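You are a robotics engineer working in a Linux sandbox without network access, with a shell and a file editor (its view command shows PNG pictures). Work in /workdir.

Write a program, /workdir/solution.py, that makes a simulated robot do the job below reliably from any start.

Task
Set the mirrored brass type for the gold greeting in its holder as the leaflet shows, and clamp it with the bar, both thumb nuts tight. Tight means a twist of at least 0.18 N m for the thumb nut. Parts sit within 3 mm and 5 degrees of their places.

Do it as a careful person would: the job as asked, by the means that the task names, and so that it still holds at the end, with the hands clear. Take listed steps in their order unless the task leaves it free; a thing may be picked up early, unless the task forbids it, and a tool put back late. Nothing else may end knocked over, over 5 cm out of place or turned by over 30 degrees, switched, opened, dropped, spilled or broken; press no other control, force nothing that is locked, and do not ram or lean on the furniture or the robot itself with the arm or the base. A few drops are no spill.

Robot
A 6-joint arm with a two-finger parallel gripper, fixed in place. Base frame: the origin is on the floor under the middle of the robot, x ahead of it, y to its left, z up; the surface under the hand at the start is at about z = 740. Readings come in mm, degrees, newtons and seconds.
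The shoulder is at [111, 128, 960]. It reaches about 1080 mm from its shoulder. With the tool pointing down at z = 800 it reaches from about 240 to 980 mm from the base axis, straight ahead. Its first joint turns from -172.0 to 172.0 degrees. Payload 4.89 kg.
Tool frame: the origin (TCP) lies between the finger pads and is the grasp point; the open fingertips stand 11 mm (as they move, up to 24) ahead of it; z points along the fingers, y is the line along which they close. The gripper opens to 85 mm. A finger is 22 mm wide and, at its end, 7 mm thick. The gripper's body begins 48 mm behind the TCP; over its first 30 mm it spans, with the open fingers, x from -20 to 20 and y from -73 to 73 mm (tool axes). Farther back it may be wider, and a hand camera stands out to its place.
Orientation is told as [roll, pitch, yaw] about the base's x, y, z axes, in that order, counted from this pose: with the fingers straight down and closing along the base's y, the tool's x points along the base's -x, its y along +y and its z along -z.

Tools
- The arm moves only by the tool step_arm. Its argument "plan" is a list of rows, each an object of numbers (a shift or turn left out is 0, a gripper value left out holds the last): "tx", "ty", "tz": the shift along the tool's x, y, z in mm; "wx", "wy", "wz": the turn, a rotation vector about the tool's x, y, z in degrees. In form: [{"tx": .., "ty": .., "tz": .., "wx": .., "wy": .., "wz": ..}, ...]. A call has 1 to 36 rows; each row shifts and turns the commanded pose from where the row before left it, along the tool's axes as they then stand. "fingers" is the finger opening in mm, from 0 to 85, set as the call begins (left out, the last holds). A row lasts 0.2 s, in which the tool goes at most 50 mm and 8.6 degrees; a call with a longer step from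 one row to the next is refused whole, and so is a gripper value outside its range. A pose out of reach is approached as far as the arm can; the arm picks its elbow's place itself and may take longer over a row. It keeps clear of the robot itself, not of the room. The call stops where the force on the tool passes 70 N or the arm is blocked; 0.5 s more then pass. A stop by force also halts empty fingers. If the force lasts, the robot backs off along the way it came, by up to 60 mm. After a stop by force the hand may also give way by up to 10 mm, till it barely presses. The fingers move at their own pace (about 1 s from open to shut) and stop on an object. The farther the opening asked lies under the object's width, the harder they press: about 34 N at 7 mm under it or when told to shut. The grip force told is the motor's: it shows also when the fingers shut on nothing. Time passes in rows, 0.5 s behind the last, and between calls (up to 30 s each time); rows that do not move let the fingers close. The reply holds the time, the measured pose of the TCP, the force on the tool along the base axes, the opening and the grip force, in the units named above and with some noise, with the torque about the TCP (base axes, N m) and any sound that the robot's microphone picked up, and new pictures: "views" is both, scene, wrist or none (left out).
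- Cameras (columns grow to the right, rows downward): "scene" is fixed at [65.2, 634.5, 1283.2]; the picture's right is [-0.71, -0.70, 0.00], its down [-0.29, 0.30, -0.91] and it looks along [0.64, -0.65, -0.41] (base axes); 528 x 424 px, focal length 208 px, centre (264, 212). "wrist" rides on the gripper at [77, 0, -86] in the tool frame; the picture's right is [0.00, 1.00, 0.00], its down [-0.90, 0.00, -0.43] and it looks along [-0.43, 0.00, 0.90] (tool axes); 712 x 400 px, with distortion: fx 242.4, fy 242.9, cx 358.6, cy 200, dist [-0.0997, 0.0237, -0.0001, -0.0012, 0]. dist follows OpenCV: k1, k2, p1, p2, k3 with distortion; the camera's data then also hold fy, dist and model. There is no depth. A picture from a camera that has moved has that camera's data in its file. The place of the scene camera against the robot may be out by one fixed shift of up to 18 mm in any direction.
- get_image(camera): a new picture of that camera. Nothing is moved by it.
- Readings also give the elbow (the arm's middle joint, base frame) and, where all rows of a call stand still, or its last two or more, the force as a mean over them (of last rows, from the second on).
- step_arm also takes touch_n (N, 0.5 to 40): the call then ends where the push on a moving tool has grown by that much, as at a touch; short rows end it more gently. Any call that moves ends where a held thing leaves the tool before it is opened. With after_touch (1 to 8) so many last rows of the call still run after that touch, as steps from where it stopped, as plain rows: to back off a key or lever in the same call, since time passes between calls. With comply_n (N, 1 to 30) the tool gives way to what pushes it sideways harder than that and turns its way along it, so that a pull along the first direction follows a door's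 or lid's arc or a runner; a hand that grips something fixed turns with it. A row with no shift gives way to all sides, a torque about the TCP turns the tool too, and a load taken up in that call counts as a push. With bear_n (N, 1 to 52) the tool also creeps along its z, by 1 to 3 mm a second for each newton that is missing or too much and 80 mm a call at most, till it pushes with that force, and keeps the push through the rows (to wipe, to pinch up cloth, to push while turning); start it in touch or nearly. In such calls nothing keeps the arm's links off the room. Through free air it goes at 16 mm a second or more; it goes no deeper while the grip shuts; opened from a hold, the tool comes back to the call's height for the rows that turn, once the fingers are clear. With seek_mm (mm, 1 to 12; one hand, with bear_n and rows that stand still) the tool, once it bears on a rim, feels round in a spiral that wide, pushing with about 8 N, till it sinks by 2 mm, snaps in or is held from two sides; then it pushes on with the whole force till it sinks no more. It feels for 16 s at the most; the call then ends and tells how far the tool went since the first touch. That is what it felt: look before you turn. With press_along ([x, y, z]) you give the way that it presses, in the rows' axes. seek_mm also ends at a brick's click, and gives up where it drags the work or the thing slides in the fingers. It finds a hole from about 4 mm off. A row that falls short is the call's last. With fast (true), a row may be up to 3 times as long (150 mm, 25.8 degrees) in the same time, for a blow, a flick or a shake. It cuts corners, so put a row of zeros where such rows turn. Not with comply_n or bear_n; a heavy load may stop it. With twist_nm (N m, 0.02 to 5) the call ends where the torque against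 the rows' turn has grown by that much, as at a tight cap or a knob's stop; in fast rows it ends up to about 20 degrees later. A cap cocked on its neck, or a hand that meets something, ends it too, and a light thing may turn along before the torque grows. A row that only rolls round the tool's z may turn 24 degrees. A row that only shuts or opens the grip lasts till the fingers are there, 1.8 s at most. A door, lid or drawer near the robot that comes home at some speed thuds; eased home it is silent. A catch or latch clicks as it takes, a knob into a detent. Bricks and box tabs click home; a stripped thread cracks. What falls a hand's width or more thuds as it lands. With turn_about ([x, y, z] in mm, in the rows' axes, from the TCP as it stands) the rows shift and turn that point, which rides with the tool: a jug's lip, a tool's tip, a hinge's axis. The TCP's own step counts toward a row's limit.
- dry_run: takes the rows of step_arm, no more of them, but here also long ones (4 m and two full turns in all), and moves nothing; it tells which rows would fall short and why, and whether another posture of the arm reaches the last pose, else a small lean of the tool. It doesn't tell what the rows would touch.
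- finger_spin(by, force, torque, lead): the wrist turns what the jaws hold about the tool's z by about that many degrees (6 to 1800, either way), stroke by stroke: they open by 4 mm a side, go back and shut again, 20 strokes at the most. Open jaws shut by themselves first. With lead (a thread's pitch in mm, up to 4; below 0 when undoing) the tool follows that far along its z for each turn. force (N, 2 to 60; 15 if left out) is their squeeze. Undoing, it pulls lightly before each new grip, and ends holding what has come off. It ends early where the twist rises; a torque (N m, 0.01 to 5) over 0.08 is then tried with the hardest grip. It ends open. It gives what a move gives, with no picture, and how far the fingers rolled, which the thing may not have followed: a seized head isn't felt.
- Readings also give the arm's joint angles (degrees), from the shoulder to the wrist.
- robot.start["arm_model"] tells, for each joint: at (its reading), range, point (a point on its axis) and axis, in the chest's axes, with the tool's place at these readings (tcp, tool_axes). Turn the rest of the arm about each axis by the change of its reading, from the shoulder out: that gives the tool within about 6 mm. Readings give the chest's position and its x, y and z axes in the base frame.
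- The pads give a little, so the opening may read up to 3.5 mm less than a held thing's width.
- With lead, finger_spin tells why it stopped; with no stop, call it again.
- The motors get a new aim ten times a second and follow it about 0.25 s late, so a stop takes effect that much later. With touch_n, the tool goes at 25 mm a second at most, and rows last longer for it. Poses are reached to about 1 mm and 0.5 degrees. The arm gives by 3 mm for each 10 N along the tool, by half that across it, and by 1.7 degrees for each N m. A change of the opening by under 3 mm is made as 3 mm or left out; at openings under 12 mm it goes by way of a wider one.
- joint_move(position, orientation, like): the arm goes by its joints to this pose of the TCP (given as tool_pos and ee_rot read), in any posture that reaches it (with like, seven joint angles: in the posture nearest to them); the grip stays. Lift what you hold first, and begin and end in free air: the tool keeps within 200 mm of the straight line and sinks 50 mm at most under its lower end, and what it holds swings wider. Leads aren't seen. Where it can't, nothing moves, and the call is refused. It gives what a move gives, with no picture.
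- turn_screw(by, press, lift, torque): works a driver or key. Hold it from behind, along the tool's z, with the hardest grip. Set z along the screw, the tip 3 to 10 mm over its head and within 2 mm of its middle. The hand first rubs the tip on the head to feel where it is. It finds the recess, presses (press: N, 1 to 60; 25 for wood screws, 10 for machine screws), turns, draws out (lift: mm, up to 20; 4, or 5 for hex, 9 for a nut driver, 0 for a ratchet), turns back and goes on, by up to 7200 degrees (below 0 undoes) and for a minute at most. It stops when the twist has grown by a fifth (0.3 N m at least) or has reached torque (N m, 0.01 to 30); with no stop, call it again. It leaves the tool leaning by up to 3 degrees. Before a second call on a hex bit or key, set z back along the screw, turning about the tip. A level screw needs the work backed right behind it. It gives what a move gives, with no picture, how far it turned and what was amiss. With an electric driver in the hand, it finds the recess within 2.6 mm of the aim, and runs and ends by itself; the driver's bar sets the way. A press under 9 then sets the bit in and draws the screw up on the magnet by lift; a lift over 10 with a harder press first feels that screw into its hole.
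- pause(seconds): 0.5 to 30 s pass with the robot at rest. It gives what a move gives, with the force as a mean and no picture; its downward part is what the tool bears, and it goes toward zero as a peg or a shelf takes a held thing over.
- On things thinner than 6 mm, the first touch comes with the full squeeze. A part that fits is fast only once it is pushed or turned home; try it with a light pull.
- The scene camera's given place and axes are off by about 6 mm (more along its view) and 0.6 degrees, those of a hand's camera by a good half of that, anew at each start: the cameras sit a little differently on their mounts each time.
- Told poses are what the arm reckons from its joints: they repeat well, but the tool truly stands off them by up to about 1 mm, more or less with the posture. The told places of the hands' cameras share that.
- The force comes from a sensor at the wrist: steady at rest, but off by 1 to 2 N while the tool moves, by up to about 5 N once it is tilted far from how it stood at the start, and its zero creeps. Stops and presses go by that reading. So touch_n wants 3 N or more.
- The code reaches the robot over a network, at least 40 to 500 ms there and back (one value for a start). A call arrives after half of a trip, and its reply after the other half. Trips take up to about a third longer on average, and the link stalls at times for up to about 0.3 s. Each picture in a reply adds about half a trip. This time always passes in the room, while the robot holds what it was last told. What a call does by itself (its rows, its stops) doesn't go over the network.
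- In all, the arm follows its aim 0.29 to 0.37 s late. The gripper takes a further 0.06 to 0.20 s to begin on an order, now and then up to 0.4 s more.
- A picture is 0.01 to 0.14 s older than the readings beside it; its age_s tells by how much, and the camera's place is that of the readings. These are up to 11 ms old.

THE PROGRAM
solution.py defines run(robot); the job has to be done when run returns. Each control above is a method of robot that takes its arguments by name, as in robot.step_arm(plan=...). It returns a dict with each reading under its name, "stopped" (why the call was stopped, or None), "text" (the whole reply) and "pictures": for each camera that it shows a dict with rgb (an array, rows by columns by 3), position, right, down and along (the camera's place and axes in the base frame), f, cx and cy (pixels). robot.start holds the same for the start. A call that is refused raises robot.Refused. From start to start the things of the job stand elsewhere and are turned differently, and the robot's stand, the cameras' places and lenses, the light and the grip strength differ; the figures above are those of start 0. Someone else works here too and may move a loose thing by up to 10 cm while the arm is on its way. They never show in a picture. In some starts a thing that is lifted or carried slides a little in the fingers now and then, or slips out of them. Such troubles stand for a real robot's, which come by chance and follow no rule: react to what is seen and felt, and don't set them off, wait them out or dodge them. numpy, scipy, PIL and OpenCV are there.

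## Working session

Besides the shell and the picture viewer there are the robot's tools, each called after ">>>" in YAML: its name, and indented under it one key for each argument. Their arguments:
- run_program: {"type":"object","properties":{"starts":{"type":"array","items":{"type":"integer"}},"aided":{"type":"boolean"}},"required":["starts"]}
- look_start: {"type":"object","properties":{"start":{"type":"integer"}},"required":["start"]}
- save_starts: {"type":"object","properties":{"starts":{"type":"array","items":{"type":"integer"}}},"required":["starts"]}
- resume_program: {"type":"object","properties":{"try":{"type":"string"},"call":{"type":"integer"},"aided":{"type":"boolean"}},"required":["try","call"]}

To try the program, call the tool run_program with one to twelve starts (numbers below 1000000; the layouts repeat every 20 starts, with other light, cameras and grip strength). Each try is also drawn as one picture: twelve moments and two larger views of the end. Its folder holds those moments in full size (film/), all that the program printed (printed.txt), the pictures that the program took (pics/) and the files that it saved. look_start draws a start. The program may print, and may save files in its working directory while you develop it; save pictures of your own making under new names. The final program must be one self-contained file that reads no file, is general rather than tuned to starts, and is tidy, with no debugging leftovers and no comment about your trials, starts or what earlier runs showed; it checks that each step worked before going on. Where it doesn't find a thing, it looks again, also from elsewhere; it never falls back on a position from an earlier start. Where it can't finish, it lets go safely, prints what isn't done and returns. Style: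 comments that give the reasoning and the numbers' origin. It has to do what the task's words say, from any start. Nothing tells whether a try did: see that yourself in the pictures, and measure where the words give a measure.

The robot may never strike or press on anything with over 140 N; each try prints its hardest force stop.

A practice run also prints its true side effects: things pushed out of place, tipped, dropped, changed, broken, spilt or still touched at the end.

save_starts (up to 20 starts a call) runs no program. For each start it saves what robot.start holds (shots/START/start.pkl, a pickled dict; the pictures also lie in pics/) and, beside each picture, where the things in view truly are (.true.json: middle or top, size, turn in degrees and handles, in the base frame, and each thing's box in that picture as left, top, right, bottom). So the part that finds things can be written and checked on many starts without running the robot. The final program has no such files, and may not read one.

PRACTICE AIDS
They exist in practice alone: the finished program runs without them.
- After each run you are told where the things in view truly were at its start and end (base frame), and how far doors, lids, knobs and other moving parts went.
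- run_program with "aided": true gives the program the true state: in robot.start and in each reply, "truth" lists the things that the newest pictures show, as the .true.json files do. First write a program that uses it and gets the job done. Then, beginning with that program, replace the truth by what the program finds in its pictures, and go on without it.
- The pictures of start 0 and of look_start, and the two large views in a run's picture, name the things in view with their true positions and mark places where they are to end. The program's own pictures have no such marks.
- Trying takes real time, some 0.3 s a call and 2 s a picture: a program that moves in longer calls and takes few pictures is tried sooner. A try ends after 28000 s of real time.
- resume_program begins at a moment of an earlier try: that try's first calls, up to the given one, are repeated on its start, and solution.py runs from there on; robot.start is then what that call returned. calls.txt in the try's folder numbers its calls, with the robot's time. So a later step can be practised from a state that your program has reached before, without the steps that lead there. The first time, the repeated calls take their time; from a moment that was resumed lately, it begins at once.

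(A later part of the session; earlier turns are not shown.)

```bash
cd /workdir/dev && cat mk.sh && ls && wc -l p*.py
```

```text
#!/bin/bash
# mk.sh [extra files...] : builds solution.py
cd /workdir/dev; cat p[0-9]_*.py "$@" > ../solution.py; python3 -m py_compile ../solution.py && wc -l ../solution.py
GL.pkl
bak
base.py
cal7.pkl
cl.py
cont.py
dbg.py
dbgdraw.py
dims.py
dims2.py
ed.py
ex1.py
ex10.py
ex11.py
ex12.py
ex13.py
ex14.py
ex15.py
ex16.py
ex17.py
ex18.py
ex2.py
ex3.py
ex4.py
ex5.py
ex6.py
ex7.py
ex8.py
ex9.py
gly.py
gly2.py
gly3.py
holder7.pkl
inject.py
key.txt
lg.py
lib.py
load.py
mk.sh
mont.py
p1_parts.py
p2_arm.py
p3_view.py
p4_fit.py
p5_find.py
p6_scene.py
p7_scout.py
p8_hands.py
p9_job.py
perch.py
pic.py
r.py
res.py
rp.py
st.py
st2.py
state_23_1_107.pkl
state_23_3_220.pkl
state_23_3_234.pkl
state_23_5_176.pkl
state_23_9_177.pkl
state_28_3_228.pkl
state_32_3_36.pkl
state_38_214_160.pkl
state_40_215_134.pkl
state_42_217_614.pkl
stats.py
sv.py
t1.py
t2.py
t3.py
t4.py
t5.py
t6.py
v1.py
v10.py
v11.py
v12.py
v2.py
v3.py
v4.py
v5.py
v6.py
v7.py
v8.py
v9.py
w1.py
w2.py
w3.py
w4.py
w5.py
w6.py
w7.py
w8.py
w9.py
x6.npy
   159 p1_parts.py
   202 p2_arm.py
    65 p3_view.py
   243 p4_fit.py
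   272 p5_find.py
   111 p6_scene.py
   351 p7_scout.py
   274 p8_hands.py
   371 p9_job.py
    10 perch.py
     7 pic.py
  2065 total
```

```bash
cd /workdir/dev && cat p1_parts.py p2*.py p3*.py
```

```text
"""Set the mirrored brass type for WITH LOVE in its holder and clamp it.

The leaflet's steps: star and W, then I, T, H in the upper row; L and O, then V, E, heart
in the lower row, each row filled from the right; the bar over the studs; two thumb nuts.

Everything is found with the wrist camera: roughly by colour and outline, then exactly by
fitting the edges of a model. Lengths are in mm and angles in degrees; a pose is a 4 x 4
matrix in the base frame. A part's own origin is the middle of its underside.
"""
import copy
import functools
import itertools

import cv2
import numpy as np
from scipy.optimize import least_squares
from scipy.spatial.transform import Rotation

# ---------------------------------------------------------------------------------------
# The parts. Sizes were measured in close pictures with a calibrated camera.
# ---------------------------------------------------------------------------------------
BENCH = 740.0                       # height of the bench top, from the robot's description

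WIDTH = {'star': 25, 'heart': 30, 'W': 36, 'V': 27, 'T': 26, 'O': 29, 'L': 21, 'K': 32,
         'I': 15, 'H': 28, 'E': 23, 'A': 31}            # in the order of the tray's pockets
FOOT, HEAD = 40.0, 28.0             # a block's length at its foot and at its head
SHOULDER, NECK, FACE = 8.0, 30.0, 32.0                  # tops of foot, head and raised glyph
ROWS = ((1, ('star', 'W', 'I', 'T', 'H')), (-1, ('L', 'O', 'V', 'E', 'heart')))
TWO_WAY = ('I', 'H', 'O')           # blocks that look the same after half a turn
ALIKE = {'star': 5, **dict.fromkeys(TWO_WAY, 2)}        # in how many turns a glyph looks the same

TRAY, TRAY_TOP, POCKET_FLOOR = 250.0, 12.0, 7.0
POCKET = {name: (90.0 - 60 * (i % 4), 82.0 * (i // 4 - 1)) for i, name in enumerate(WIDTH)}

PLATE = (250.0, 104.0, 12.0)        # the holder's plate; the holder is the same end for end
CHANNEL_END, CHANNEL_SIDE, ROW_Y = 65.5, 43.0, 22.5     # inner faces of its walls; a row's middle
END_WALL_TOP, SIDE_WALL_TOP, DIVIDER_TOP = 19.0, 21.0, 17.0
STUD_X, STUD_TOP, COLLAR_TOP = 105.0, 40.0, 20.0
TYPE_TOP = PLATE[2] + FACE          # a block that slips out may come to stand on the set type

REST_BOARD = (150.0, 250.0, 9.0)    # the board on which bar and nuts are laid out
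REST_TOP = 19.0                     # the height of the bar's two rests on it
BAR = (232.0, 15.0, 10.0)
NUTS = ('first nut', 'second nut')
NUT_RADIUS, NUT_HEIGHT = 13.0, 12.0
PITCH = 1.0                         # the studs are 6 mm thick: M6
LEAFLET, LEAFLET_LEAN = (420.0, 320.0), 31.0            # it stands leaning back


class GiveUp(Exception):
    """The job cannot be carried on; the text says why."""


class Setback(Exception):
    """A step did not work out, but it may at another go."""


# ---------------------------------------------------------------------------------------
# Poses
# ---------------------------------------------------------------------------------------
UP = np.array([0.0, 0.0, 1.0])


def spin(vector):
    """Rotation matrix of a rotation vector in degrees."""
    return cv2.Rodrigues(np.radians(np.asarray(vector, float)))[0]


def spin_vector(matrix):
    return Rotation.from_matrix(matrix).as_rotvec(degrees=True)


def frame(position=(0, 0, 0), turn=(0, 0, 0)):
    """Pose from a position and a rotation matrix or vector."""
    pose = np.eye(4)
    pose[:3, :3] = turn if np.ndim(turn) == 2 else spin(turn)
    pose[:3, 3] = position
    return pose


def flat(x, y, z, yaw=0.0):
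    return frame((x, y, z), (0, 0, yaw))


def shifted(pose, shift):
    """The pose moved along the base axes."""
    return frame(pose[:3, 3] + shift, pose[:3, :3])


def raised(pose, height):
    return shifted(pose, UP * height)


def carry(pose, points):
    return np.asarray(points, float) @ pose[:3, :3].T + pose[:3, 3]


def local(pose, points):
    return (np.asarray(points, float) - pose[:3, 3]) @ pose[:3, :3]


def between(a, b):
    """Pose b in the axes of pose a."""
    return np.linalg.inv(a) @ b


def apart(a, b):
    """Level distance between two poses."""
    return float(np.linalg.norm(a[:2, 3] - b[:2, 3]))


def bearing_of(vector):
    return float(np.degrees(np.arctan2(vector[1], vector[0])))


def yaw_of(pose):
    return bearing_of(pose[:, 0])


def tilt_of(pose):
    return float(np.degrees(np.arccos(np.clip(pose[2, 2], -1, 1))))


def wrap(angle):
    return (angle + 180.0) % 360.0 - 180.0


def nearest_turn(pose, other, ways):
    """The pose turned about its z, by a whole share of a turn, to lie most like the other."""
    step = 360 / ways
    return pose @ flat(0, 0, 0, step * round(yaw_of(between(pose, other)) / step))


def unit(vector):
    return vector / (np.linalg.norm(vector, axis=-1, keepdims=True) + 1e-12)


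def swing(start, end):
    """The shortest rotation vector that turns one unit vector into another."""
    axis = np.cross(start, end)
    return unit(axis) * np.degrees(np.arctan2(np.linalg.norm(axis), start @ end))


def box(x, y, z):
    """A box as its (low, high) corners; a single number is a size centred on the origin."""
    return np.array([sorted(s) if np.ndim(s) else (-s / 2, s / 2) for s in (x, y, z)], float).T


def corner_points(corners):
    return np.where(np.arange(8)[:, None] & (1, 2, 4), corners[1], corners[0])


def box_distance(points, pose, corners):
    """Distance of points from a box, below zero inside it."""
    p = local(pose, points)
    out = np.maximum(corners[0] - p, p - corners[1])
    return np.linalg.norm(np.maximum(out, 0), axis=-1) + np.minimum(out.max(axis=-1), 0)


# ---------------------------------------------------------------------------------------
# The arm
# ---------------------------------------------------------------------------------------
FINGERS_DOWN = np.diag([-1.0, 1.0, -1.0])               # tool axes at roll = pitch = yaw = 0
CAMERA_AT = np.array([77.0, 0.0, -86.0])                # in the tool frame
CAMERA_BOX = box((40, 105), 90, (-130, -76))


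def tip_ahead(gap):
    """How far the fingertips stand ahead of the TCP: 11 mm open, 24.3 mm nearly shut.

    In between they ride on the arc of a 57 mm link."""
    return 24.4 - 57.0 * (1 - np.sqrt(1 - ((gap / 2 - 6.0) / 57.0) ** 2))


def hand_boxes(gap):
    """The room that the hand takes up, as boxes in the tool frame."""
    tip, boxes = tip_ahead(gap), []
    for s in (1, -1):
        boxes.append(box(22, (s * gap / 2, s * (gap / 2 + 7.5)), (tip - 38, tip)))
        boxes.append(box(15, (s * gap / 2, s * (gap / 2 + 12.5)), (tip - 38, tip - 6)))
        boxes.append(box(38, (s * max(gap / 2 - 12, min(gap / 2, 14)), s * (gap / 2 + 26)), (-48, tip - 38)))
    return boxes + [box(40, max(gap + 61, 120), (-78, -48)), box(80, 110, (-200, -78))]


def skin(corners, spacing):
    """Points all over the surface of a box."""
    ticks = [np.linspace(a, b, int(np.ceil((b - a) / spacing)) + 1) for a, b in corners.T]
    points = np.stack(np.meshgrid(*ticks), -1).reshape(-1, 3)
    return points[box_distance(points, np.eye(4), corners) > -1e-6]


@functools.cache
def hand_points(gap):
    """Points on hand and camera, and how far each must keep off things beyond the usual:
    the farther from the fingertips, the less exactly the shape is known."""
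    points = np.vstack([skin(b, 3.8 if b[1, 2] > 0 else 14) for b in hand_boxes(gap) + [CAMERA_BOX]])
    return points, np.clip((-points[:, 2] - 15) / 10, 0, 6)


def tool_pose(position, yaw, lean=(0, 0, 0)):
    """Fingers down, turned by yaw, then leant by a level rotation vector."""
    return frame(position, spin(lean) @ spin((0, 0, yaw)) @ FINGERS_DOWN)


def yaw_and_lean(tool):
    lean = swing(UP, -tool[:3, 2])
    return yaw_of(spin(-lean) @ tool[:3, :3] @ FINGERS_DOWN), lean


class Arm:
    """Moves to absolute poses by relative rows, and knows what the joints can reach."""

    STEP_MM, STEP_DEG, MAX_ROWS = 45.0, 8.0, 36         # a little inside step_arm's limits

    def __init__(self, robot):
        self.robot = robot
        self.model = robot.start['arm_model']
        self.chest = frame(robot.start['chest position'], np.array(robot.start['chest axes']).T)
        self.mount = np.zeros(6)    # how the wrist camera truly sits against its told place
        self.read(robot.start)
        self.forget_aim()

    def read(self, reply):
        self.reply = reply
        turn = Rotation.from_euler('xyz', reply['ee_rot'], degrees=True).as_matrix()
        self.pose = frame(reply['tool_pos'], turn @ FINGERS_DOWN)
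        self.gap = reply['finger_gap']
        self.force = np.array(reply['force'], float)
        self.joints = np.array(reply['joint angles'], float)

    # Rows add to the commanded pose, which is not told, and the tool lands about 0.3 mm and
    # 0.2 degrees off it. A small Kalman filter over the landings keeps track of that pose.
    def forget_aim(self):
        self.aim = self.pose.copy()
        self.doubt = np.diag([1.0, 1.0, 1.0, 0.1, 0.1, 0.1])

    def update_aim(self, before, landed_freely):
        spread = np.eye(6)
        spread[:3, 3:] = np.radians(np.cross(np.eye(3), self.aim[:3, 3] - before[:3, 3])).T
        self.doubt = spread @ self.doubt @ spread.T + np.diag([3e-3] * 3 + [1e-5] * 3)
        if landed_freely:
            miss = np.r_[self.pose[:3, 3] - self.aim[:3, 3],
                         spin_vector(self.pose[:3, :3] @ self.aim[:3, :3].T)]
            if np.linalg.norm(miss[:3]) > 6 or np.linalg.norm(miss[3:]) > 2:
                return self.forget_aim()
            scatter = np.diag([0.1, 0.1, 0.2, 0.04, 0.04, 0.06])
            gain = self.doubt @ np.linalg.inv(self.doubt + scatter)
            step = gain @ miss
            self.aim = frame(self.aim[:3, 3] + step[:3], spin(step[3:]) @ self.aim[:3, :3])
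            self.doubt = (np.eye(6) - gain) @ self.doubt

    def forward(self, joints):
        """Tool pose at these joint angles, its change per degree of each, and the joints' places."""
        total, axes, points = self.chest, [], []
        for angle, at, point, axis in zip(joints, self.model['at'], self.model['point'],
                                          self.model['axis']):
            axes.append(total[:3, :3] @ axis)
            points.append(carry(total, point))
            turn = spin(np.multiply(axis, angle - at))
            total = total @ frame(point - turn @ point, turn)
        tool = total @ frame(self.model['tcp'], np.array(self.model['tool_axes']).T)
        slope = np.vstack([np.radians(np.cross(axes, tool[:3, 3] - points)).T, np.transpose(axes)])
        return tool, slope, np.array(points)

    def solve(self, tool, start=None):
        """Joint angles for a tool pose in the present posture, or None if out of reach."""
        joints = np.array(self.joints if start is None else start)
        now = self.forward(joints)[0]
        swivel = wrap(np.degrees(np.arctan2(tool[1, 3], tool[0, 3] - 60)
                                 - np.arctan2(now[1, 3], now[0, 3] - 60)))
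        joints[0] += swivel
        joints[3] = max(joints[3], 40)          # start from a bent elbow, off the singularity
        joints[6] += wrap(swivel - yaw_and_lean(tool)[0] + yaw_and_lean(now)[0])
        weight = np.array([1, 1, 1, 5, 5, 5.0])
        for _ in range(15):
            now, slope, _ = self.forward(joints)
            miss = weight * np.r_[tool[:3, 3] - now[:3, 3], spin_vector(tool[:3, :3] @ now[:3, :3].T)]
            if np.linalg.norm(miss) < 0.5:
                break
            slope = weight[:, None] * slope
            step = slope.T @ np.linalg.solve(slope @ slope.T + 0.02 * np.eye(6), miss)
            joints += step * min(1.0, 25 / np.abs(step).max())
        else:
            return None
        joints[6] = wrap(joints[6])
        # The model is good to 6 mm, which near full stretch is some 15 degrees of the elbow.
        margin = np.array([3, 3, 0, 18, 3, 3, 5.0])
        low, high = np.transpose(self.model['range'])
        if np.any(joints < low + margin - 1e-6) or np.any(joints > high - margin + 1e-6):
            return None
        return joints

    def line(self, start, end, step_mm, turns=0):
        """Poses along a straight line; turns adds whole turns to the short way round."""
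        (yaw0, lean0), (yaw1, lean1) = yaw_and_lean(start), yaw_and_lean(end)
        turn = wrap(yaw1 - yaw0) + 360 * turns
        shift = end[:3, 3] - start[:3, 3]
        count = int(np.ceil(max(np.linalg.norm(shift) / step_mm, 0.01,
                                (abs(turn) + np.linalg.norm(lean1 - lean0)) / self.STEP_DEG)))
        return [tool_pose(start[:3, 3] + shift * s, yaw0 + turn * s, lean0 + (lean1 - lean0) * s)
                for s in np.arange(1, count + 1) / count]

    def run(self, poses, look=False, free=True, **options):
        """Go through the poses, one row each. Returns why the arm stopped, or None."""
        for first in range(0, len(poses), self.MAX_ROWS):
            part, before, rows = poses[first:first + self.MAX_ROWS], self.aim, []
            for a, b in zip([before] + part, part):
                step = between(a, b)
                values = np.round(np.r_[step[:3, 3], spin_vector(step[:3, :3])], 5)
                rows.append(dict(zip(('tx', 'ty', 'tz', 'wx', 'wy', 'wz'), map(float, values))))
            last = first + self.MAX_ROWS >= len(poses)
            self.read(self.robot.step_arm(plan=rows, views='wrist' if look and last else 'none',
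                                          **options))
            stopped = self.reply['stopped']
            if stopped and 'touch_n' in options and 'as much as was asked' in stopped:
                # The command then lies on the rows' line, as far along as the tool got.
                nearest = min(part, key=lambda p: np.linalg.norm(p[:3, 3] - self.pose[:3, 3]))
                way = unit(part[-1][:3, 3] - before[:3, 3])
                self.aim = shifted(nearest, way * (way @ (self.pose[:3, 3] - nearest[:3, 3])))
                self.doubt[:3, :3] += 0.5 * np.outer(way, way)
            elif stopped:
                self.forget_aim()
            else:
                self.aim = part[-1]
                self.update_aim(before, free and last)
            if stopped:
                return stopped
        return None

    def move(self, *targets, step_mm=STEP_MM, look=False, **options):
        """Straight lines through the targets, turning the way that the last joint allows."""
        poses, here, joints = [], self.aim, self.joints
        for target in targets:
            there = self.solve(target, joints)
            turns = 0
            if there is not None:
                needed = (there[0] - joints[0]) - (there[6] - joints[6])
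                turns = round((needed - wrap(yaw_and_lean(target)[0] - yaw_and_lean(here)[0])) / 360)
                joints = there
            # A still row keeps the lagging arm from cutting the corner or blurring the picture.
            poses += self.line(here, target, step_mm, turns) + [target]
            here = target
        return self.run(poses, look, **options)

    def feel(self, target, newtons, step_mm=2.0, **options):
        """Creep to the target; True if something was touched on the way."""
        return self.run(self.line(self.aim, target, step_mm), free=False, touch_n=newtons,
                        **options) is not None

    def set_fingers(self, gap, look=False, free=False):
        """Open or shut on the spot and wait for it: the full stroke takes 1 s, 0.4 s late."""
        rows = 3 + int(abs(gap - self.gap) / 17)
        return self.run([self.aim] * rows, look, free, fingers=float(gap))

    def view(self):
        """The wrist picture of the last reply, or a new one."""
        if 'wrist' not in (self.reply.get('pictures') or {}):
            self.run([self.aim], look=True, free=False)
        return View(self.reply['pictures']['wrist'], self.pose, self.gap).mounted(self.mount)


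# ---------------------------------------------------------------------------------------
# Pictures and edge fitting
# ---------------------------------------------------------------------------------------
class View:
    """A picture with its camera, and with the hand that hides a part of it."""

    def __init__(self, picture, tool=None, gap=85.0):
        self.image = cv2.GaussianBlur(np.asarray(picture['rgb'], np.float32), (0, 0), 0.6)
        left, _, right = np.linalg.svd([picture['right'], picture['down'], picture['along']])
        self.told = self.camera = frame(picture['position'], (left @ right).T)
        self.focal = np.array([picture['f'], picture.get('fy', picture['f'])], float)
        self.centre = np.array([picture['cx'], picture['cy']], float)
        self.lens = np.array(picture.get('dist', np.zeros(5)), float)
        self.tool = tool
        self.hand = [] if tool is None else [(tool, b + [[-1], [1]]) for b in hand_boxes(gap)]

    def mounted(self, mount):
        view = copy.copy(self)
        view.camera = self.told @ frame(mount[:3], mount[3:])
        return view

    @property
    def eye(self):
        return self.camera[:3, 3]

    def project(self, points):
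        p = local(self.camera, points)
        depth = np.maximum(p[..., 2], 1.0)
        x, y = np.clip(p[..., 0] / depth, -4, 4), np.clip(p[..., 1] / depth, -4, 4)
        k1, k2, p1, p2, k3 = self.lens
        r = x * x + y * y
        gain = 1 + r * (k1 + r * (k2 + r * k3))
        return np.stack([x * gain + 2 * p1 * x * y + p2 * (r + 2 * x * x),
                         y * gain + 2 * p2 * x * y + p1 * (r + 2 * y * y)], -1) * self.focal + self.centre

    def on_level(self, pixels, z):
        """Where the rays of these pixels meet the height z."""
        pixels = np.asarray(pixels, float)
        matrix = np.array([[self.focal[0], 0, self.centre[0]], [0, self.focal[1], self.centre[1]], [0, 0, 1]])
        ideal = cv2.undistortPointsIter(pixels.reshape(-1, 1, 2), matrix, self.lens, None, None,
                                        (cv2.TERM_CRITERIA_COUNT, 20, 0)).reshape(-1, 2)
        rays = np.c_[ideal, np.ones(len(ideal))] @ self.camera[:3, :3].T
        points = self.eye + rays * ((z - self.eye[2]) / np.minimum(rays[:, 2:], -0.05))
        return points.reshape(pixels.shape[:-1] + (3,))

    def sees(self, points, solids=(), border=3):
        """Which points are in the picture and not behind the hand or a (pose, box) solid."""
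        pixels = self.project(points)
        size = np.array(self.image.shape[1::-1])
        seen = np.all((pixels >= border) & (pixels < size - 1 - border), axis=-1)
        seen &= local(self.camera, points)[..., 2] > 20
        for pose, corners in [*self.hand, *solids]:
            p = local(pose, points)
            way = local(pose, self.eye) - p + 1e-9
            near, far = (corners[0] + 0.5 - p) / way, (corners[1] - 0.5 - p) / way
            enter, leave = np.minimum(near, far).max(axis=-1), np.maximum(near, far).min(axis=-1)
            seen &= ~((leave > enter) & (leave > 0) & (enter < 1))
        return seen

    def sample(self, pixels, image=None):
        pixels = pixels.astype(np.float32)
        return cv2.remap(self.image if image is None else image, pixels[..., 0], pixels[..., 1],
                         cv2.INTER_LINEAR)
```

```bash
cd /workdir/dev && cat p4*.py p5*.py
```

```text
# How a colour changes from outside an edge to inside it, as weights of red, green and blue.
PALER, DARKER, BRASSIER, ANY = (0.6, 0.2, 0.6), (-0.6, -0.6, -0.5), (0.6, 0.2, -0.8), (0, 0, 0)


class Shape:
    """A rigid thing: points along its edges, and boxes for the room that it takes up."""

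    def __init__(self, *boxes):
        self.boxes = list(boxes)
        self.rows = np.zeros((0, 16))
        corners = np.vstack(boxes)
        self.middle = (corners.min(axis=0) + corners.max(axis=0)) / 2
        self.radius = np.linalg.norm(corners - self.middle, axis=1).max()

    def edge(self, a, b, face, other, colour, crease=False, spacing=2.5):
        """An edge between two faces. It counts where it is part of the outline as seen;
        a crease counts whenever its first face is seen."""
        a, b = np.asarray(a, float), np.asarray(b, float)
        count = max(1, round(np.linalg.norm(b - a) / spacing))
        points = a + (b - a) * (np.arange(count)[:, None] + 0.5) / count
        rest = np.r_[unit(b - a), face, other, colour, crease]
        self.rows = np.vstack([self.rows, np.c_[points, np.tile(rest, (count, 1))]])

    def prism(self, outline, low, high, colour, rim=None, base=True, spacing=2.5):
        """An upright prism on an anticlockwise outline; rim is the colour of a marked top."""
        corners = np.c_[outline, np.zeros(len(outline))]
        normals = unit(np.cross(np.roll(corners, -1, 0) - corners, UP))
        for a, b, normal, before in zip(corners, np.roll(corners, -1, 0), normals, np.roll(normals, 1, 0)):
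            self.edge(a + UP * high, b + UP * high, UP, normal, rim or colour, rim is not None, spacing)
            if high > low:
                self.edge(a + UP * low, a + UP * high, before, normal, colour, False, spacing)
                if base:
                    self.edge(a + UP * low, b + UP * low, -UP, normal, colour, False, spacing)
        return self

    def solids(self, pose):
        return [(pose, corners) for corners in self.boxes]

    def corners(self, pose):
        return carry(pose, np.vstack([corner_points(corners) for corners in self.boxes]))

    def turned_over(self, pose):
        return pose @ frame(2 * self.middle, (180, 0, 0))

    def laid(self, turn, point):
        """The pose at this turn with the middle over the point and the lowest corner level with it."""
        pose = frame(turn=turn) @ frame(-self.middle)
        return shifted(pose, point - UP * self.corners(pose)[:, 2].min())


def rectangle(x, y):
    return np.array([(1, -1), (1, 1), (-1, 1), (-1, -1)]) * (x / 2, y / 2)


def circle(radius, count, centre=(0, 0)):
    angle = np.arange(count) * 2 * np.pi / count
    return np.c_[np.cos(angle), np.sin(angle)] * radius + centre


GLYPH_SCALE = 16                    # pixels per mm of the drawn glyphs


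@functools.cache
def glyph_picture(name):
    """The glyph as it stands on its block, mirrored, on a 48 mm square with y running down
    the rows. Letters are 4.1 mm strokes whose middles keep 4.2 mm from the head's edges."""
    a, b = WIDTH[name] / 2 - 4.2, 9.8
    t = np.linspace(0, 2 * np.pi, 121)
    strokes = {
        'W': [[(-a, b), (-6.9, -b), (0, 5.95), (6.9, -b), (a, b)]],
        'V': [[(-a, b), (0, -b), (a, b)]],
        'T': [[(-a, b), (a, b)], [(0, b), (0, -b)]],
        'O': [np.c_[a * np.cos(t), b * np.sin(t)]],
        'L': [[(a, b), (a, -b), (-a, -b)]],
        'K': [[(a, b), (a, -b)], [(-a, b), (a, -1), (-a, -b)]],
        'I': [[(-a, b), (a, b)], [(-a, -b), (a, -b)], [(0, b), (0, -b)]],
        'H': [[(a, b), (a, -b)], [(-a, b), (-a, -b)], [(-a, 0), (a, 0)]],
        'E': [[(-a, b), (a, b), (a, -b), (-a, -b)], [(a, 0), (-4.35, 0)]],
        'A': [[(-a, -b), (0, b), (a, -b)], [(-7, -3.5), (7, -3.5)]]}
    areas = {
        'star': circle(1, 10)[:, ::-1] * np.tile([[11.05], [4.84]], (5, 1)),
        'heart': np.c_[16 * np.sin(t) ** 3, 2.35 + 13 * np.cos(t) - 5 * np.cos(2 * t)
                       - 2 * np.cos(3 * t) - np.cos(4 * t)] * 13 / 16}

    def pixels(points):
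        return np.round((np.array(points) + 24) * GLYPH_SCALE * 16).astype(np.int32)

    picture = np.zeros((48 * GLYPH_SCALE + 1,) * 2, np.uint8)
    if name in areas:
        return cv2.fillPoly(picture, [pixels(areas[name])], 1, cv2.LINE_8, 4)
    return cv2.polylines(picture, [pixels(s) for s in strokes[name]], False, 1, 64, cv2.LINE_8, 4)


@functools.cache
def block_shape(name, body=True):
    width = WIDTH[name]
    shape = Shape(box(width, FOOT, (0, SHOULDER)), box(width, HEAD, (0, NECK)))
    contours, levels = cv2.findContours(glyph_picture(name), cv2.RETR_CCOMP, cv2.CHAIN_APPROX_NONE)
    for contour, level in zip(contours, levels[0]):
        if (cv2.contourArea(contour, True) > 0) != (level[3] < 0):
            contour = contour[::-1]
        points = cv2.blur(contour[:, 0].astype(float), (1, 7)) / GLYPH_SCALE - 24
        points = np.c_[points, np.full(len(points), FACE)]
        for a, b in zip(points[4:-12:20], points[12:-4:20]):
            shape.edge(a, b, UP, unit(np.cross(b - a, UP)), PALER, True)
    if body:
        shape.prism(rectangle(width, HEAD), SHOULDER, NECK, BRASSIER, rim=DARKER, base=False)
        shape.prism(rectangle(width - 0.3, FOOT - 0.3), 0.15, SHOULDER - 0.15, BRASSIER)
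    return shape


def holder_shape():
    """Its upright faces mirror the bench, so only the rims of its top faces show well. They
    are rounded and appear about 0.35 mm inside and under the sharp corner."""
    length, width, thick = PLATE
    shape = Shape(box(length, width, (0, thick)))
    shape.prism(rectangle(length - 0.7, width - 0.7), thick - 0.35, thick - 0.35, PALER, rim=PALER, spacing=3)
    for s in (1, -1):
        shape.boxes += [box(144, (s * CHANNEL_SIDE, s * 49.4), (0, SIDE_WALL_TOP)),
                        box((s * CHANNEL_END, s * 72), 2 * CHANNEL_SIDE, (0, END_WALL_TOP)),
                        box((s * (STUD_X - 8), s * (STUD_X + 8)), 16, (0, COLLAR_TOP)),
                        box((s * (STUD_X - 3), s * (STUD_X + 3)), 6, (0, STUD_TOP))]
        top = SIDE_WALL_TOP - 0.2
        shape.edge((-70, s * 49.2, top), (70, s * 49.2, top), UP, (0, s, 0), PALER, spacing=4)
    return shape


def rest_board_shape():
    """Two wooden rests for the bar lie on its -x half, two pegs stand on the other."""
    width, length, thick = REST_BOARD
    shape = Shape(box(width, length, (0, thick)))
    for s in (1, -1):
        shape.boxes += [box((-60, 0), (s * 64, s * 76), (0, REST_TOP)),
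                        box((39, 46), (s * 37, s * 43), (0, thick + 6))]
    return shape.prism(rectangle(width - 0.5, length - 0.5), thick, thick, PALER, rim=PALER, spacing=4)


def bar_shape():
    length, width, thick = BAR
    shape = Shape(box(length, width, (0, thick)))
    return shape.prism(rectangle(length, width), 0, thick, DARKER, spacing=2)


def nut_shape():
    """Knurled outside, so its outline lies a little inside the full radius."""
    shape = Shape(box(24, 11, (0, NUT_HEIGHT)), box(11, 24, (0, NUT_HEIGHT)), box(18.5, 18.5, (0, NUT_HEIGHT)))
    shape.prism(circle(NUT_RADIUS - 0.15, 40), 0.2, NUT_HEIGHT - 0.2, BRASSIER, rim=BRASSIER)
    shape.prism(circle(3.0, 20)[::-1], NUT_HEIGHT, NUT_HEIGHT, BRASSIER, rim=(0.8, 0.6, 0))
    # Its underside looks just like its top.
    mirrored = shape.rows * ((1, 1, -1) * 4 + (1,) * 4) + NUT_HEIGHT * np.eye(16)[2]
    shape.rows = np.vstack([shape.rows, mirrored])
    return shape


SHAPES = {'tray': Shape(box(TRAY, TRAY, (0, TRAY_TOP))), 'holder': holder_shape(),
          'rest board': rest_board_shape(), 'bar': bar_shape(),
          'leaflet': Shape(box(LEAFLET[0] + 20, (0, 170), (-100, LEAFLET[1]))),
          **{name: nut_shape() for name in NUTS}, **{name: block_shape(name) for name in WIDTH}}


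def find_edges(view, shape, pose, reach, solids=()):
    """Look for each visible edge point within reach pixels of where the pose puts it.

    Returns the points found (in the shape's axes), their pixels, the edge normals in the
    picture, and how many points were looked for."""
    points, along, face, other, colour = np.split(shape.rows[:, :15], 5, axis=1)
    to_eye = unit(local(pose, view.eye) - points)
    first, second = np.sum(face * to_eye, 1), np.sum(other * to_eye, 1)
    wanted = np.where(shape.rows[:, 15] > 0, first > 0.2, (first > 0) != (second > 0))
    wanted[wanted] = view.sees(carry(pose, points[wanted]), [*shape.solids(pose), *solids])
    if not wanted.any():
        return np.zeros((0, 3)), np.zeros((0, 2)), np.zeros((0, 2)), 0
    points, colour = points[wanted], colour[wanted]
    outward = np.where(shape.rows[:, 15:] > 0, other, face + other)[wanted]
    pixels = view.project(carry(pose, points))
    tangent = unit(view.project(carry(pose, points + 0.1 * along[wanted])) - pixels)
    normal = tangent[:, ::-1] * (1, -1)
    normal *= np.sign(np.sum(normal * (view.project(carry(pose, points + 0.1 * outward)) - pixels), 1))[:, None]

    offsets = np.arange(-reach - 1.5, reach + 1.51, 0.25)
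    across = pixels[:, None] + offsets[:, None] * normal[:, None]
    profile = sum(view.sample(across + s * tangent[:, None]) for s in (-0.8, 0, 0.8)) / 3
    profile = cv2.GaussianBlur(profile, (7, 1), 1.5)
    change, offsets = profile[:, :-4] - profile[:, 4:], offsets[2:-2]
    strength = np.linalg.norm(change, axis=2)
    peak = np.zeros(strength.shape, bool)
    peak[:, 1:-1] = (strength[:, 1:-1] > strength[:, :-2]) & (strength[:, 1:-1] >= strength[:, 2:])
    peak &= np.einsum('ijk,ik->ij', change, colour) >= 0.1 * strength * colour.any(axis=1)[:, None]
    peak &= strength > 6                # grey levels per pixel: about three times the grain
    best = np.argmax(peak * strength * np.exp(-(offsets / reach) ** 2), axis=1)
    found = np.flatnonzero(peak[np.arange(len(best)), best])
    left, middle, right = (strength[found, best[found] + i] for i in (-1, 0, 1))
    offset = offsets[best[found]] + 0.125 * (left - right) / (left - 2 * middle + right)
    return points[found], pixels[found] + offset[:, None] * normal[found], normal[found], len(points)


def fit(shape, pose, views, slack, reaches=(4, 2.5, 1.5, 1.5), solids=()):
    """Move the pose till the shape's edges lie on those in the views.

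    slack is how far off the pose may be, along and about the shape's own axes; 0 holds that
    part fixed. Returns the pose and the share of the visible edge points that agree with it."""
    slack = np.asarray(slack, float)
    free = np.flatnonzero(slack)
    start, x, share = pose, np.zeros(6), 0.0

    def posed(values):
        return start @ frame(values[:3], values[3:])

    for reach in reaches:
        matches = [find_edges(view, shape, pose, reach, solids) for view in views]
        if sum(len(m[0]) for m in matches) < 12:
            return start, 0.0

        def misses(values):
            return np.concatenate([np.sum((view.project(carry(posed(values), m[0])) - m[1]) * m[2], 1)
                                   for view, m in zip(views, matches)])

        miss = misses(x)
        slope = np.transpose([(misses(x + 0.01 * np.eye(6)[i]) - miss) / 0.01 for i in free])
        for _ in range(4):
            # Neighbouring points err alike, so each counts as if it were good to 1.5 px only.
            weight = 1 / (1 + (miss / (0.3 * reach)) ** 2) / 1.5 ** 2
            x[free] -= np.linalg.solve(slope.T * weight @ slope + np.diag(slack[free] ** -2),
                                       slope.T * weight @ miss + x[free] / slack[free] ** 2)
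            miss = misses(x)
        pose = posed(x)
        share = np.sum(np.abs(miss) < 0.8) / sum(m[3] for m in matches)
    return pose, float(share)


def sliding(pose):
    """The slack of a thing that can only slide and turn on the level, as it lies."""
    upright = np.arange(3) == np.abs(pose[2, :3]).argmax()
    return 1.0 * np.r_[~upright, upright]


def best_fit(shape, poses, views, slack, solids=()):
    """The best fit from any of the poses. A long reach pulls in a pose that is some 4 mm off,
    but may snap to a stronger edge nearby, so a short one is tried too."""
    return max((fit(shape, pose, views, slack, reaches, solids) for pose in poses
                for reaches in ((2, 1.5, 1.5), (7, 4, 2.5, 1.5, 1.5))), key=lambda result: result[1])


# ---------------------------------------------------------------------------------------
# Finding things by colour and outline
# ---------------------------------------------------------------------------------------
def ramp(value, low, high):
    return np.clip((value - low) / (high - low), 0, 1)


def level_grid(centre, half, step):
    """Points of a level square round the centre; x runs along the rows, y down the columns."""
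    ticks = np.arange(-round(half / step), round(half / step) + 1) * step
    x, y = np.meshgrid(ticks, ticks)
    return np.stack([x, y, 0 * x], -1) + centre


def log_colour(pixels):
    """Log of green, of red over green and of blue over green; the 6 tames grain in the dark."""
    red, green, blue = np.moveaxis(np.log(np.maximum(pixels, 0) + 6), -1, 0)
    return np.stack([green, red - green, blue - green], -1)


def bench_colour(view):
    """The bench is the greenest large thing within the arm's reach."""
    points = level_grid((400, 100, BENCH), 800, 16).reshape(-1, 3)
    points = points[view.sees(points) & (np.hypot(points[:, 0], points[:, 1]) < 1000)]
    colours = log_colour(view.sample(view.project(points)[None], cv2.blur(view.image, (3, 3)))[0])
    colours = colours[colours[:, 0] > np.median(colours[:, 0]) - 0.5]
    colours = colours[colours[:, 1] - colours[:, 2] < 0.35]         # leaves out brass and wood
    greenness = -colours[:, 1] - colours[:, 2]
    colour = np.median(colours[greenness >= np.percentile(greenness, 85)], axis=0)
    for _ in range(3):
        colour = np.median(colours[np.linalg.norm(colours[:, 1:] - colour[1:], axis=1) < 0.07], axis=0)
    return colour


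class Tones:
    """How much each pixel looks like each material, from 0 to 1.

    Taken against the bench, log colours hardly depend on the light: grey metal is 0.15 redder
    and 0.08 bluer, the tray 0.45 redder, a glyph 0.25 redder and 0.4 less blue, brass far
    less blue than that, and the bar about 0.5 darker."""

    def __init__(self, view, bench):
        light, red, blue = np.moveaxis(log_colour(view.image) - bench, -1, 0)
        _, soft_red, soft_blue = np.moveaxis(log_colour(cv2.blur(view.image, (3, 3))) - bench, -1, 0)
        self.bench = ramp(np.hypot(soft_red, 0.8 * soft_blue), 0.12, 0.06)
        if np.mean(self.bench > 0.9) > 0.03:
            light = light - np.median(light[self.bench > 0.9])
        self.bench *= ramp(light, -0.9, -0.6)
        self.brown = ramp(soft_red, 0.24, 0.32)
        self.grey = (1 - self.bench) * (1 - self.brown) * ramp(soft_blue, -0.25, -0.15) * ramp(light, -0.4, -0.2)
        self.dark = ramp(light, -0.1, -0.35) * ramp(soft_blue, -0.02, 0.05) * (1 - self.brown)
        self.white = self.grey * ramp(light, 0.15, 0.35)
        pale = np.exp(light + np.minimum(blue + 0.5, 0))
        # In a glare a glyph's red and green are cut off at 255, so it is yellower than it looks.
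        _, g, b = np.moveaxis(view.image, -1, 0)
        blue = blue - 0.15 * cv2.dilate(ramp(g, 220, 235) * ramp(g - b, 15, 25), np.ones((5, 5)))
        self.glyph = pale * ramp(blue, -0.1, -0.25) * ramp(red - 0.5 * -blue, 0.3, 0.2)
        self.brass = np.maximum(ramp(blue, -0.2, -0.35) * ramp(blue + red, 0.1, -0.05),
                                cv2.dilate(ramp(self.glyph, 0.6, 0.9), np.ones((3, 3))))


def top_view(views, images, points, unseen):
    """The mean of the images, one for each view, over the points."""
    total, count = np.zeros(points.shape[:2], np.float32), np.zeros(points.shape[:2], np.float32)
    for view, image in zip(views, images):
        # Steep views are sharper and less misled by the height of things.
        weight = view.sees(points) * unit(view.eye - points)[..., 2] ** 4
        total += weight * view.sample(view.project(points), image.astype(np.float32))
        count += weight
    return np.where(count > 0, total / np.maximum(count, 1e-9), unseen).astype(np.float32)


def find_pattern(views, parts, centre, half, step, yaws):
    """The level pose within half of the centre at which a pattern fits best, and a score up to 1.

    Each part of the pattern is an image for each view, and a test that tells the points
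    (in the pattern's axes) at which those images should be bright."""
    size = 260                          # reaches past the corners of the largest pattern
    offsets = level_grid((0, 0, 0), size, step)
    kept = np.any([test(offsets[..., 0], offsets[..., 1]) for _, test in parts], axis=0)
    size = np.linalg.norm(offsets[kept], axis=-1).max()
    offsets, points = level_grid((0, 0, 0), size, step), level_grid(centre, half + size, step)
    # What is not seen counts half, so that a partly hidden thing still stands out.
    maps = [top_view(views, images, points, 0.5) for images, _ in parts]
    allowed = np.linalg.norm(points - centre, axis=-1) <= half
    best = (flat(*centre), 0.0)
    for yaw in yaws:
        x, y, _ = np.moveaxis(local(flat(0, 0, 0, yaw), offsets), -1, 0)
        score = allowed.astype(np.float32)
        for level, (_, test) in zip(maps, parts):
            kernel = test(x, y).astype(np.float32)
            score *= cv2.filter2D(level, -1, kernel / kernel.sum(), borderType=cv2.BORDER_CONSTANT)
        index = np.unravel_index(score.argmax(), score.shape)
        if score[index] > best[1]:
            best = (flat(*points[index], yaw), float(score[index]))
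    return best


def find_rectangle(views, inside, outside, centre, half, size, step=4.0, band=12.0):
    """A rectangle that is bright in the inside images, with a band round it that is bright
    in the outside ones."""
    def out(x, y):
        return np.maximum(np.abs(x) - size[0] / 2, np.abs(y) - size[1] / 2)

    parts = [(inside, lambda x, y: (out(x, y) < 0) & (out(x, y) > -2 * band)),
             (outside, lambda x, y: (out(x, y) > 0) & (out(x, y) < band))]
    yaws = np.arange(0, 90 if size[0] == size[1] else 180, np.degrees(3 * step / max(size)))
    return find_pattern(views, parts, centre, half, step, yaws)


def find_bar(views, near, half):
    """The middle of the bar, taken to lie level at the height of its rests."""
    dark = [view.tones.dark for view in views]
    centre = (near[0], near[1], BENCH + REST_TOP + BAR[2] / 2)
    return find_rectangle(views, dark, [1 - d for d in dark], centre, half, BAR[:2], 3, 9)


def find_leaflet(views, centre, half):
    """Its foot is a pale stripe with bare bench before it and beyond both ends."""
    end = LEAFLET[0] / 2
    pale, bare = [1 - v.tones.bench - v.tones.dark for v in views], [v.tones.bench for v in views]
    parts = [([v.tones.white for v in views], lambda x, y: (np.abs(x) < end) & (y > 0) & (y < 12)),
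             (pale, lambda x, y: (np.abs(x) < end) & (y > 0) & (y < 100)),
             (bare, lambda x, y: (np.abs(x) < end) & (y < 0) & (y > -18)),
             (bare, lambda x, y: (np.abs(np.abs(x) - end - 20) < 12) & (np.abs(y) < 12))]
    foot, score = find_pattern(views, parts, centre, half, 6.0, np.arange(0, 360, 2.5))
    return foot @ frame(turn=(-LEAFLET_LEAN, 0, 0)), score


@functools.cache
def glyph_templates():
    """Every glyph at every 5 degrees, round its centroid, at 1 mm a pixel."""
    keys, pictures = [], []
    for name in WIDTH:
        picture = cv2.GaussianBlur(glyph_picture(name).astype(np.float32), (0, 0), 0.9 * GLYPH_SCALE)
        centroid = np.argwhere(glyph_picture(name)).mean(axis=0)[::-1] / GLYPH_SCALE - 24
        for yaw in range(0, 360, 5):
            at = local(flat(0, 0, 0, yaw), level_grid((0, 0, 0), 21, 1))[..., :2] + centroid
            at = ((at + 24) * GLYPH_SCALE).astype(np.float32)
            pictures.append(cv2.remap(picture, at[..., 0], at[..., 1], cv2.INTER_LINEAR).ravel())
            keys.append((name, flat(0, 0, 0, yaw) @ flat(*-centroid, -FACE)))
    pictures = np.array(pictures)
    return keys, unit(pictures - pictures.mean(axis=1, keepdims=True))


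def blobs(view, mask, z, smallest, largest):
    """Patches of the mask whose area on the level z lies between the limits (mm^2):
    each one's centroid on that level, and its pixels."""
    count, labels, stats, centres = cv2.connectedComponentsWithStats(mask.astype(np.uint8))
    for label in range(1, count):
        if stats[label, 4] < 12:
            continue
        a, b, c = view.on_level(centres[label] + [(0, 0), (1, 0), (0, 1)], z)
        if smallest < stats[label, 4] * abs(np.cross(b - a, c - a)[2]) < largest and view.sees(a[None])[0]:
            patch = labels == label
            yield view.on_level(np.argwhere(patch)[:, ::-1], z).mean(axis=0), patch


def find_glyphs(view, z, screens=()):
    """Blocks that stand face up with their glyph at about the height z, as {name: pose}.
    What is seen against one of the screens (solids) is passed over."""
    keys, templates = glyph_templates()
    patches, found = [], {}
    # Against the palest spot in a wide window the brass shoulders drop out; in a narrow
    # one a shaded glyph stays in.
    for window in (25, 9):
        peak = cv2.dilate(view.tones.glyph, np.ones((window, window), np.uint8))
        patches += blobs(view, (view.tones.glyph > 0.6 * peak) & (peak > 0.8), z, 70, 650)
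    for centre, patch in patches:
        below = view.on_level(view.project(centre[None]), BENCH)
        if view.sees(below)[0] and not view.sees(below, screens)[0] or not view.sees(centre[None], screens)[0]:
            continue
        picture = view.sample(view.project(level_grid(centre, 21, 1)), patch.astype(np.float32))
        picture = cv2.GaussianBlur(picture, (0, 0), 0.7).ravel()
        likeness = templates @ unit(picture - picture.mean())
        name, offset = keys[likeness.argmax()]
        if likeness.max() > max(0.75, found.get(name, (0,))[0] + 0.03):
            pose, share = fit(block_shape(name, False), flat(*centre) @ offset, [view],
                              (6, 6, 8, 0, 0, 5), (2.5, 2, 1.5))
            if share > 0.7:
                found[name] = (likeness.max(), pose)
    return {name: pose for name, (_, pose) in found.items()}


def outlines(view, solids):
    """The outline of each solid in the picture, in eighths of a pixel."""
    return [cv2.convexHull(np.int32(8 * view.project(carry(pose, corner_points(corners)))))
            for pose, corners in solids]


def painted(outline_list, shape, origin=(0, 0)):
    mask = np.zeros(shape, np.uint8)
    for outline in outline_list:
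        cv2.fillConvexPoly(mask, outline - 8 * np.int32(origin), 1, cv2.LINE_8, 3)
    return mask


def unexplained(view, image, solids):
    """An image of a material turned into votes: +1 for it, -1 against it, and 0 where the
    hand or a known solid is in the picture."""
    known = painted(outlines(view, [*view.hand[:-1], *solids]), image.shape)
    return ((2 * image - 1) * (1 - cv2.dilate(known, np.ones((3, 3))))).astype(np.float32)


def covered(views, votes, solids):
    """The sum of the votes inside the outline of the solids, and how many were cast there."""
    total = cast = 0.0
    for view, image in zip(views, votes):
        shapes = outlines(view, solids)
        pixels = np.vstack(shapes)[:, 0] // 8
        low, high = np.maximum(pixels.min(axis=0), 0), np.maximum(pixels.max(axis=0) + 2, 0)
        patch = image[low[1]:high[1], low[0]:high[0]]
        if patch.size:
            inside = patch[painted(shapes, patch.shape, low) > 0]
            total, cast = total + inside.sum(), cast + np.abs(inside).sum()
    return total, cast


def find_middle(views, votes, near, radius):
    """The point near the one given round which all views show the material within the radius."""
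    ticks = np.arange(-36, 37, 3.0)
    points = np.stack(np.meshgrid(ticks, ticks, np.arange(6, 66, 3.0)), -1).reshape(-1, len(ticks), 3)
    points += (near[0], near[1], BENCH)
    score = -np.linalg.norm(points - near, axis=-1) / 300
    for view, image in zip(views, votes):
        sigma = 0.7 * radius * view.focal[0] / np.linalg.norm(view.eye - near)
        score += view.sample(view.project(points), cv2.GaussianBlur(image, (0, 0), sigma))
    return points.reshape(-1, 3)[score.argmax()]


def all_ways_up(tilts, yaws):
    """Turns spread evenly over the directions of a thing's z axis, at each of the yaws."""
    return [spin((0, 0, bearing)) @ spin((tilt, 0, 0)) @ spin((0, 0, yaw)) for tilt in tilts for yaw in yaws
            for bearing in np.linspace(0, 360, max(1, round(12 * np.sin(np.radians(tilt)))), endpoint=False)]


def find_pose(shape, views, votes, starts, guesses, solids):
    """The pose of a thing that may lie any way up. The best of the starts are nudged till
    the outline covers the most votes; these and the guesses are then fitted to the edges.

    Returns the pose, its share of agreeing edge points, and its mean vote."""
    def cover(pose):
        return covered(views, votes, shape.solids(pose))[0]

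    def nudged(pose, mm):
        best = cover(pose)
        # Turns are taken about the middle, and move the farthest corner about as much.
        steps = np.eye(6) * np.repeat([mm, np.degrees(1.3 * mm / shape.radius)], 3)
        for _ in range(4):
            before = best
            for step in [*steps, *-steps]:
                trial = pose @ frame(shape.middle + step[:3], step[3:]) @ frame(-shape.middle)
                if (score := cover(trial)) > best:
                    pose, best = trial, score
            if best == before:
                break
        return pose

    poses = starts
    for mm, keep in ((4, 24), (2, 12), (1, 6)):
        poses = [nudged(p, mm) for p in sorted(poses, key=cover, reverse=True)[:keep]]
    # The outline is the same after half a turn; only a glyph tells the two apart.
    fits = [fit(shape, p @ flat(0, 0, 0, half), views, (3, 3, 3, 8, 8, 8), solids=solids)
            for p in poses for half in (0, 180)]
    fits += [best_fit(shape, [p], views, (4, 4, 6, 8, 8, 8), solids) for p in guesses]
    most = max(1.0, *(cover(p) for p in poses))
    pose = max(fits, key=lambda f: f[1] + cover(f[0]) / most)[0]
    pose, share = fit(shape, pose, views, (3, 3, 3, 12, 12, 12), solids=solids)
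    total, cast = covered(views, votes, shape.solids(pose))
    return pose, share, total / max(cast, 1.0)
```

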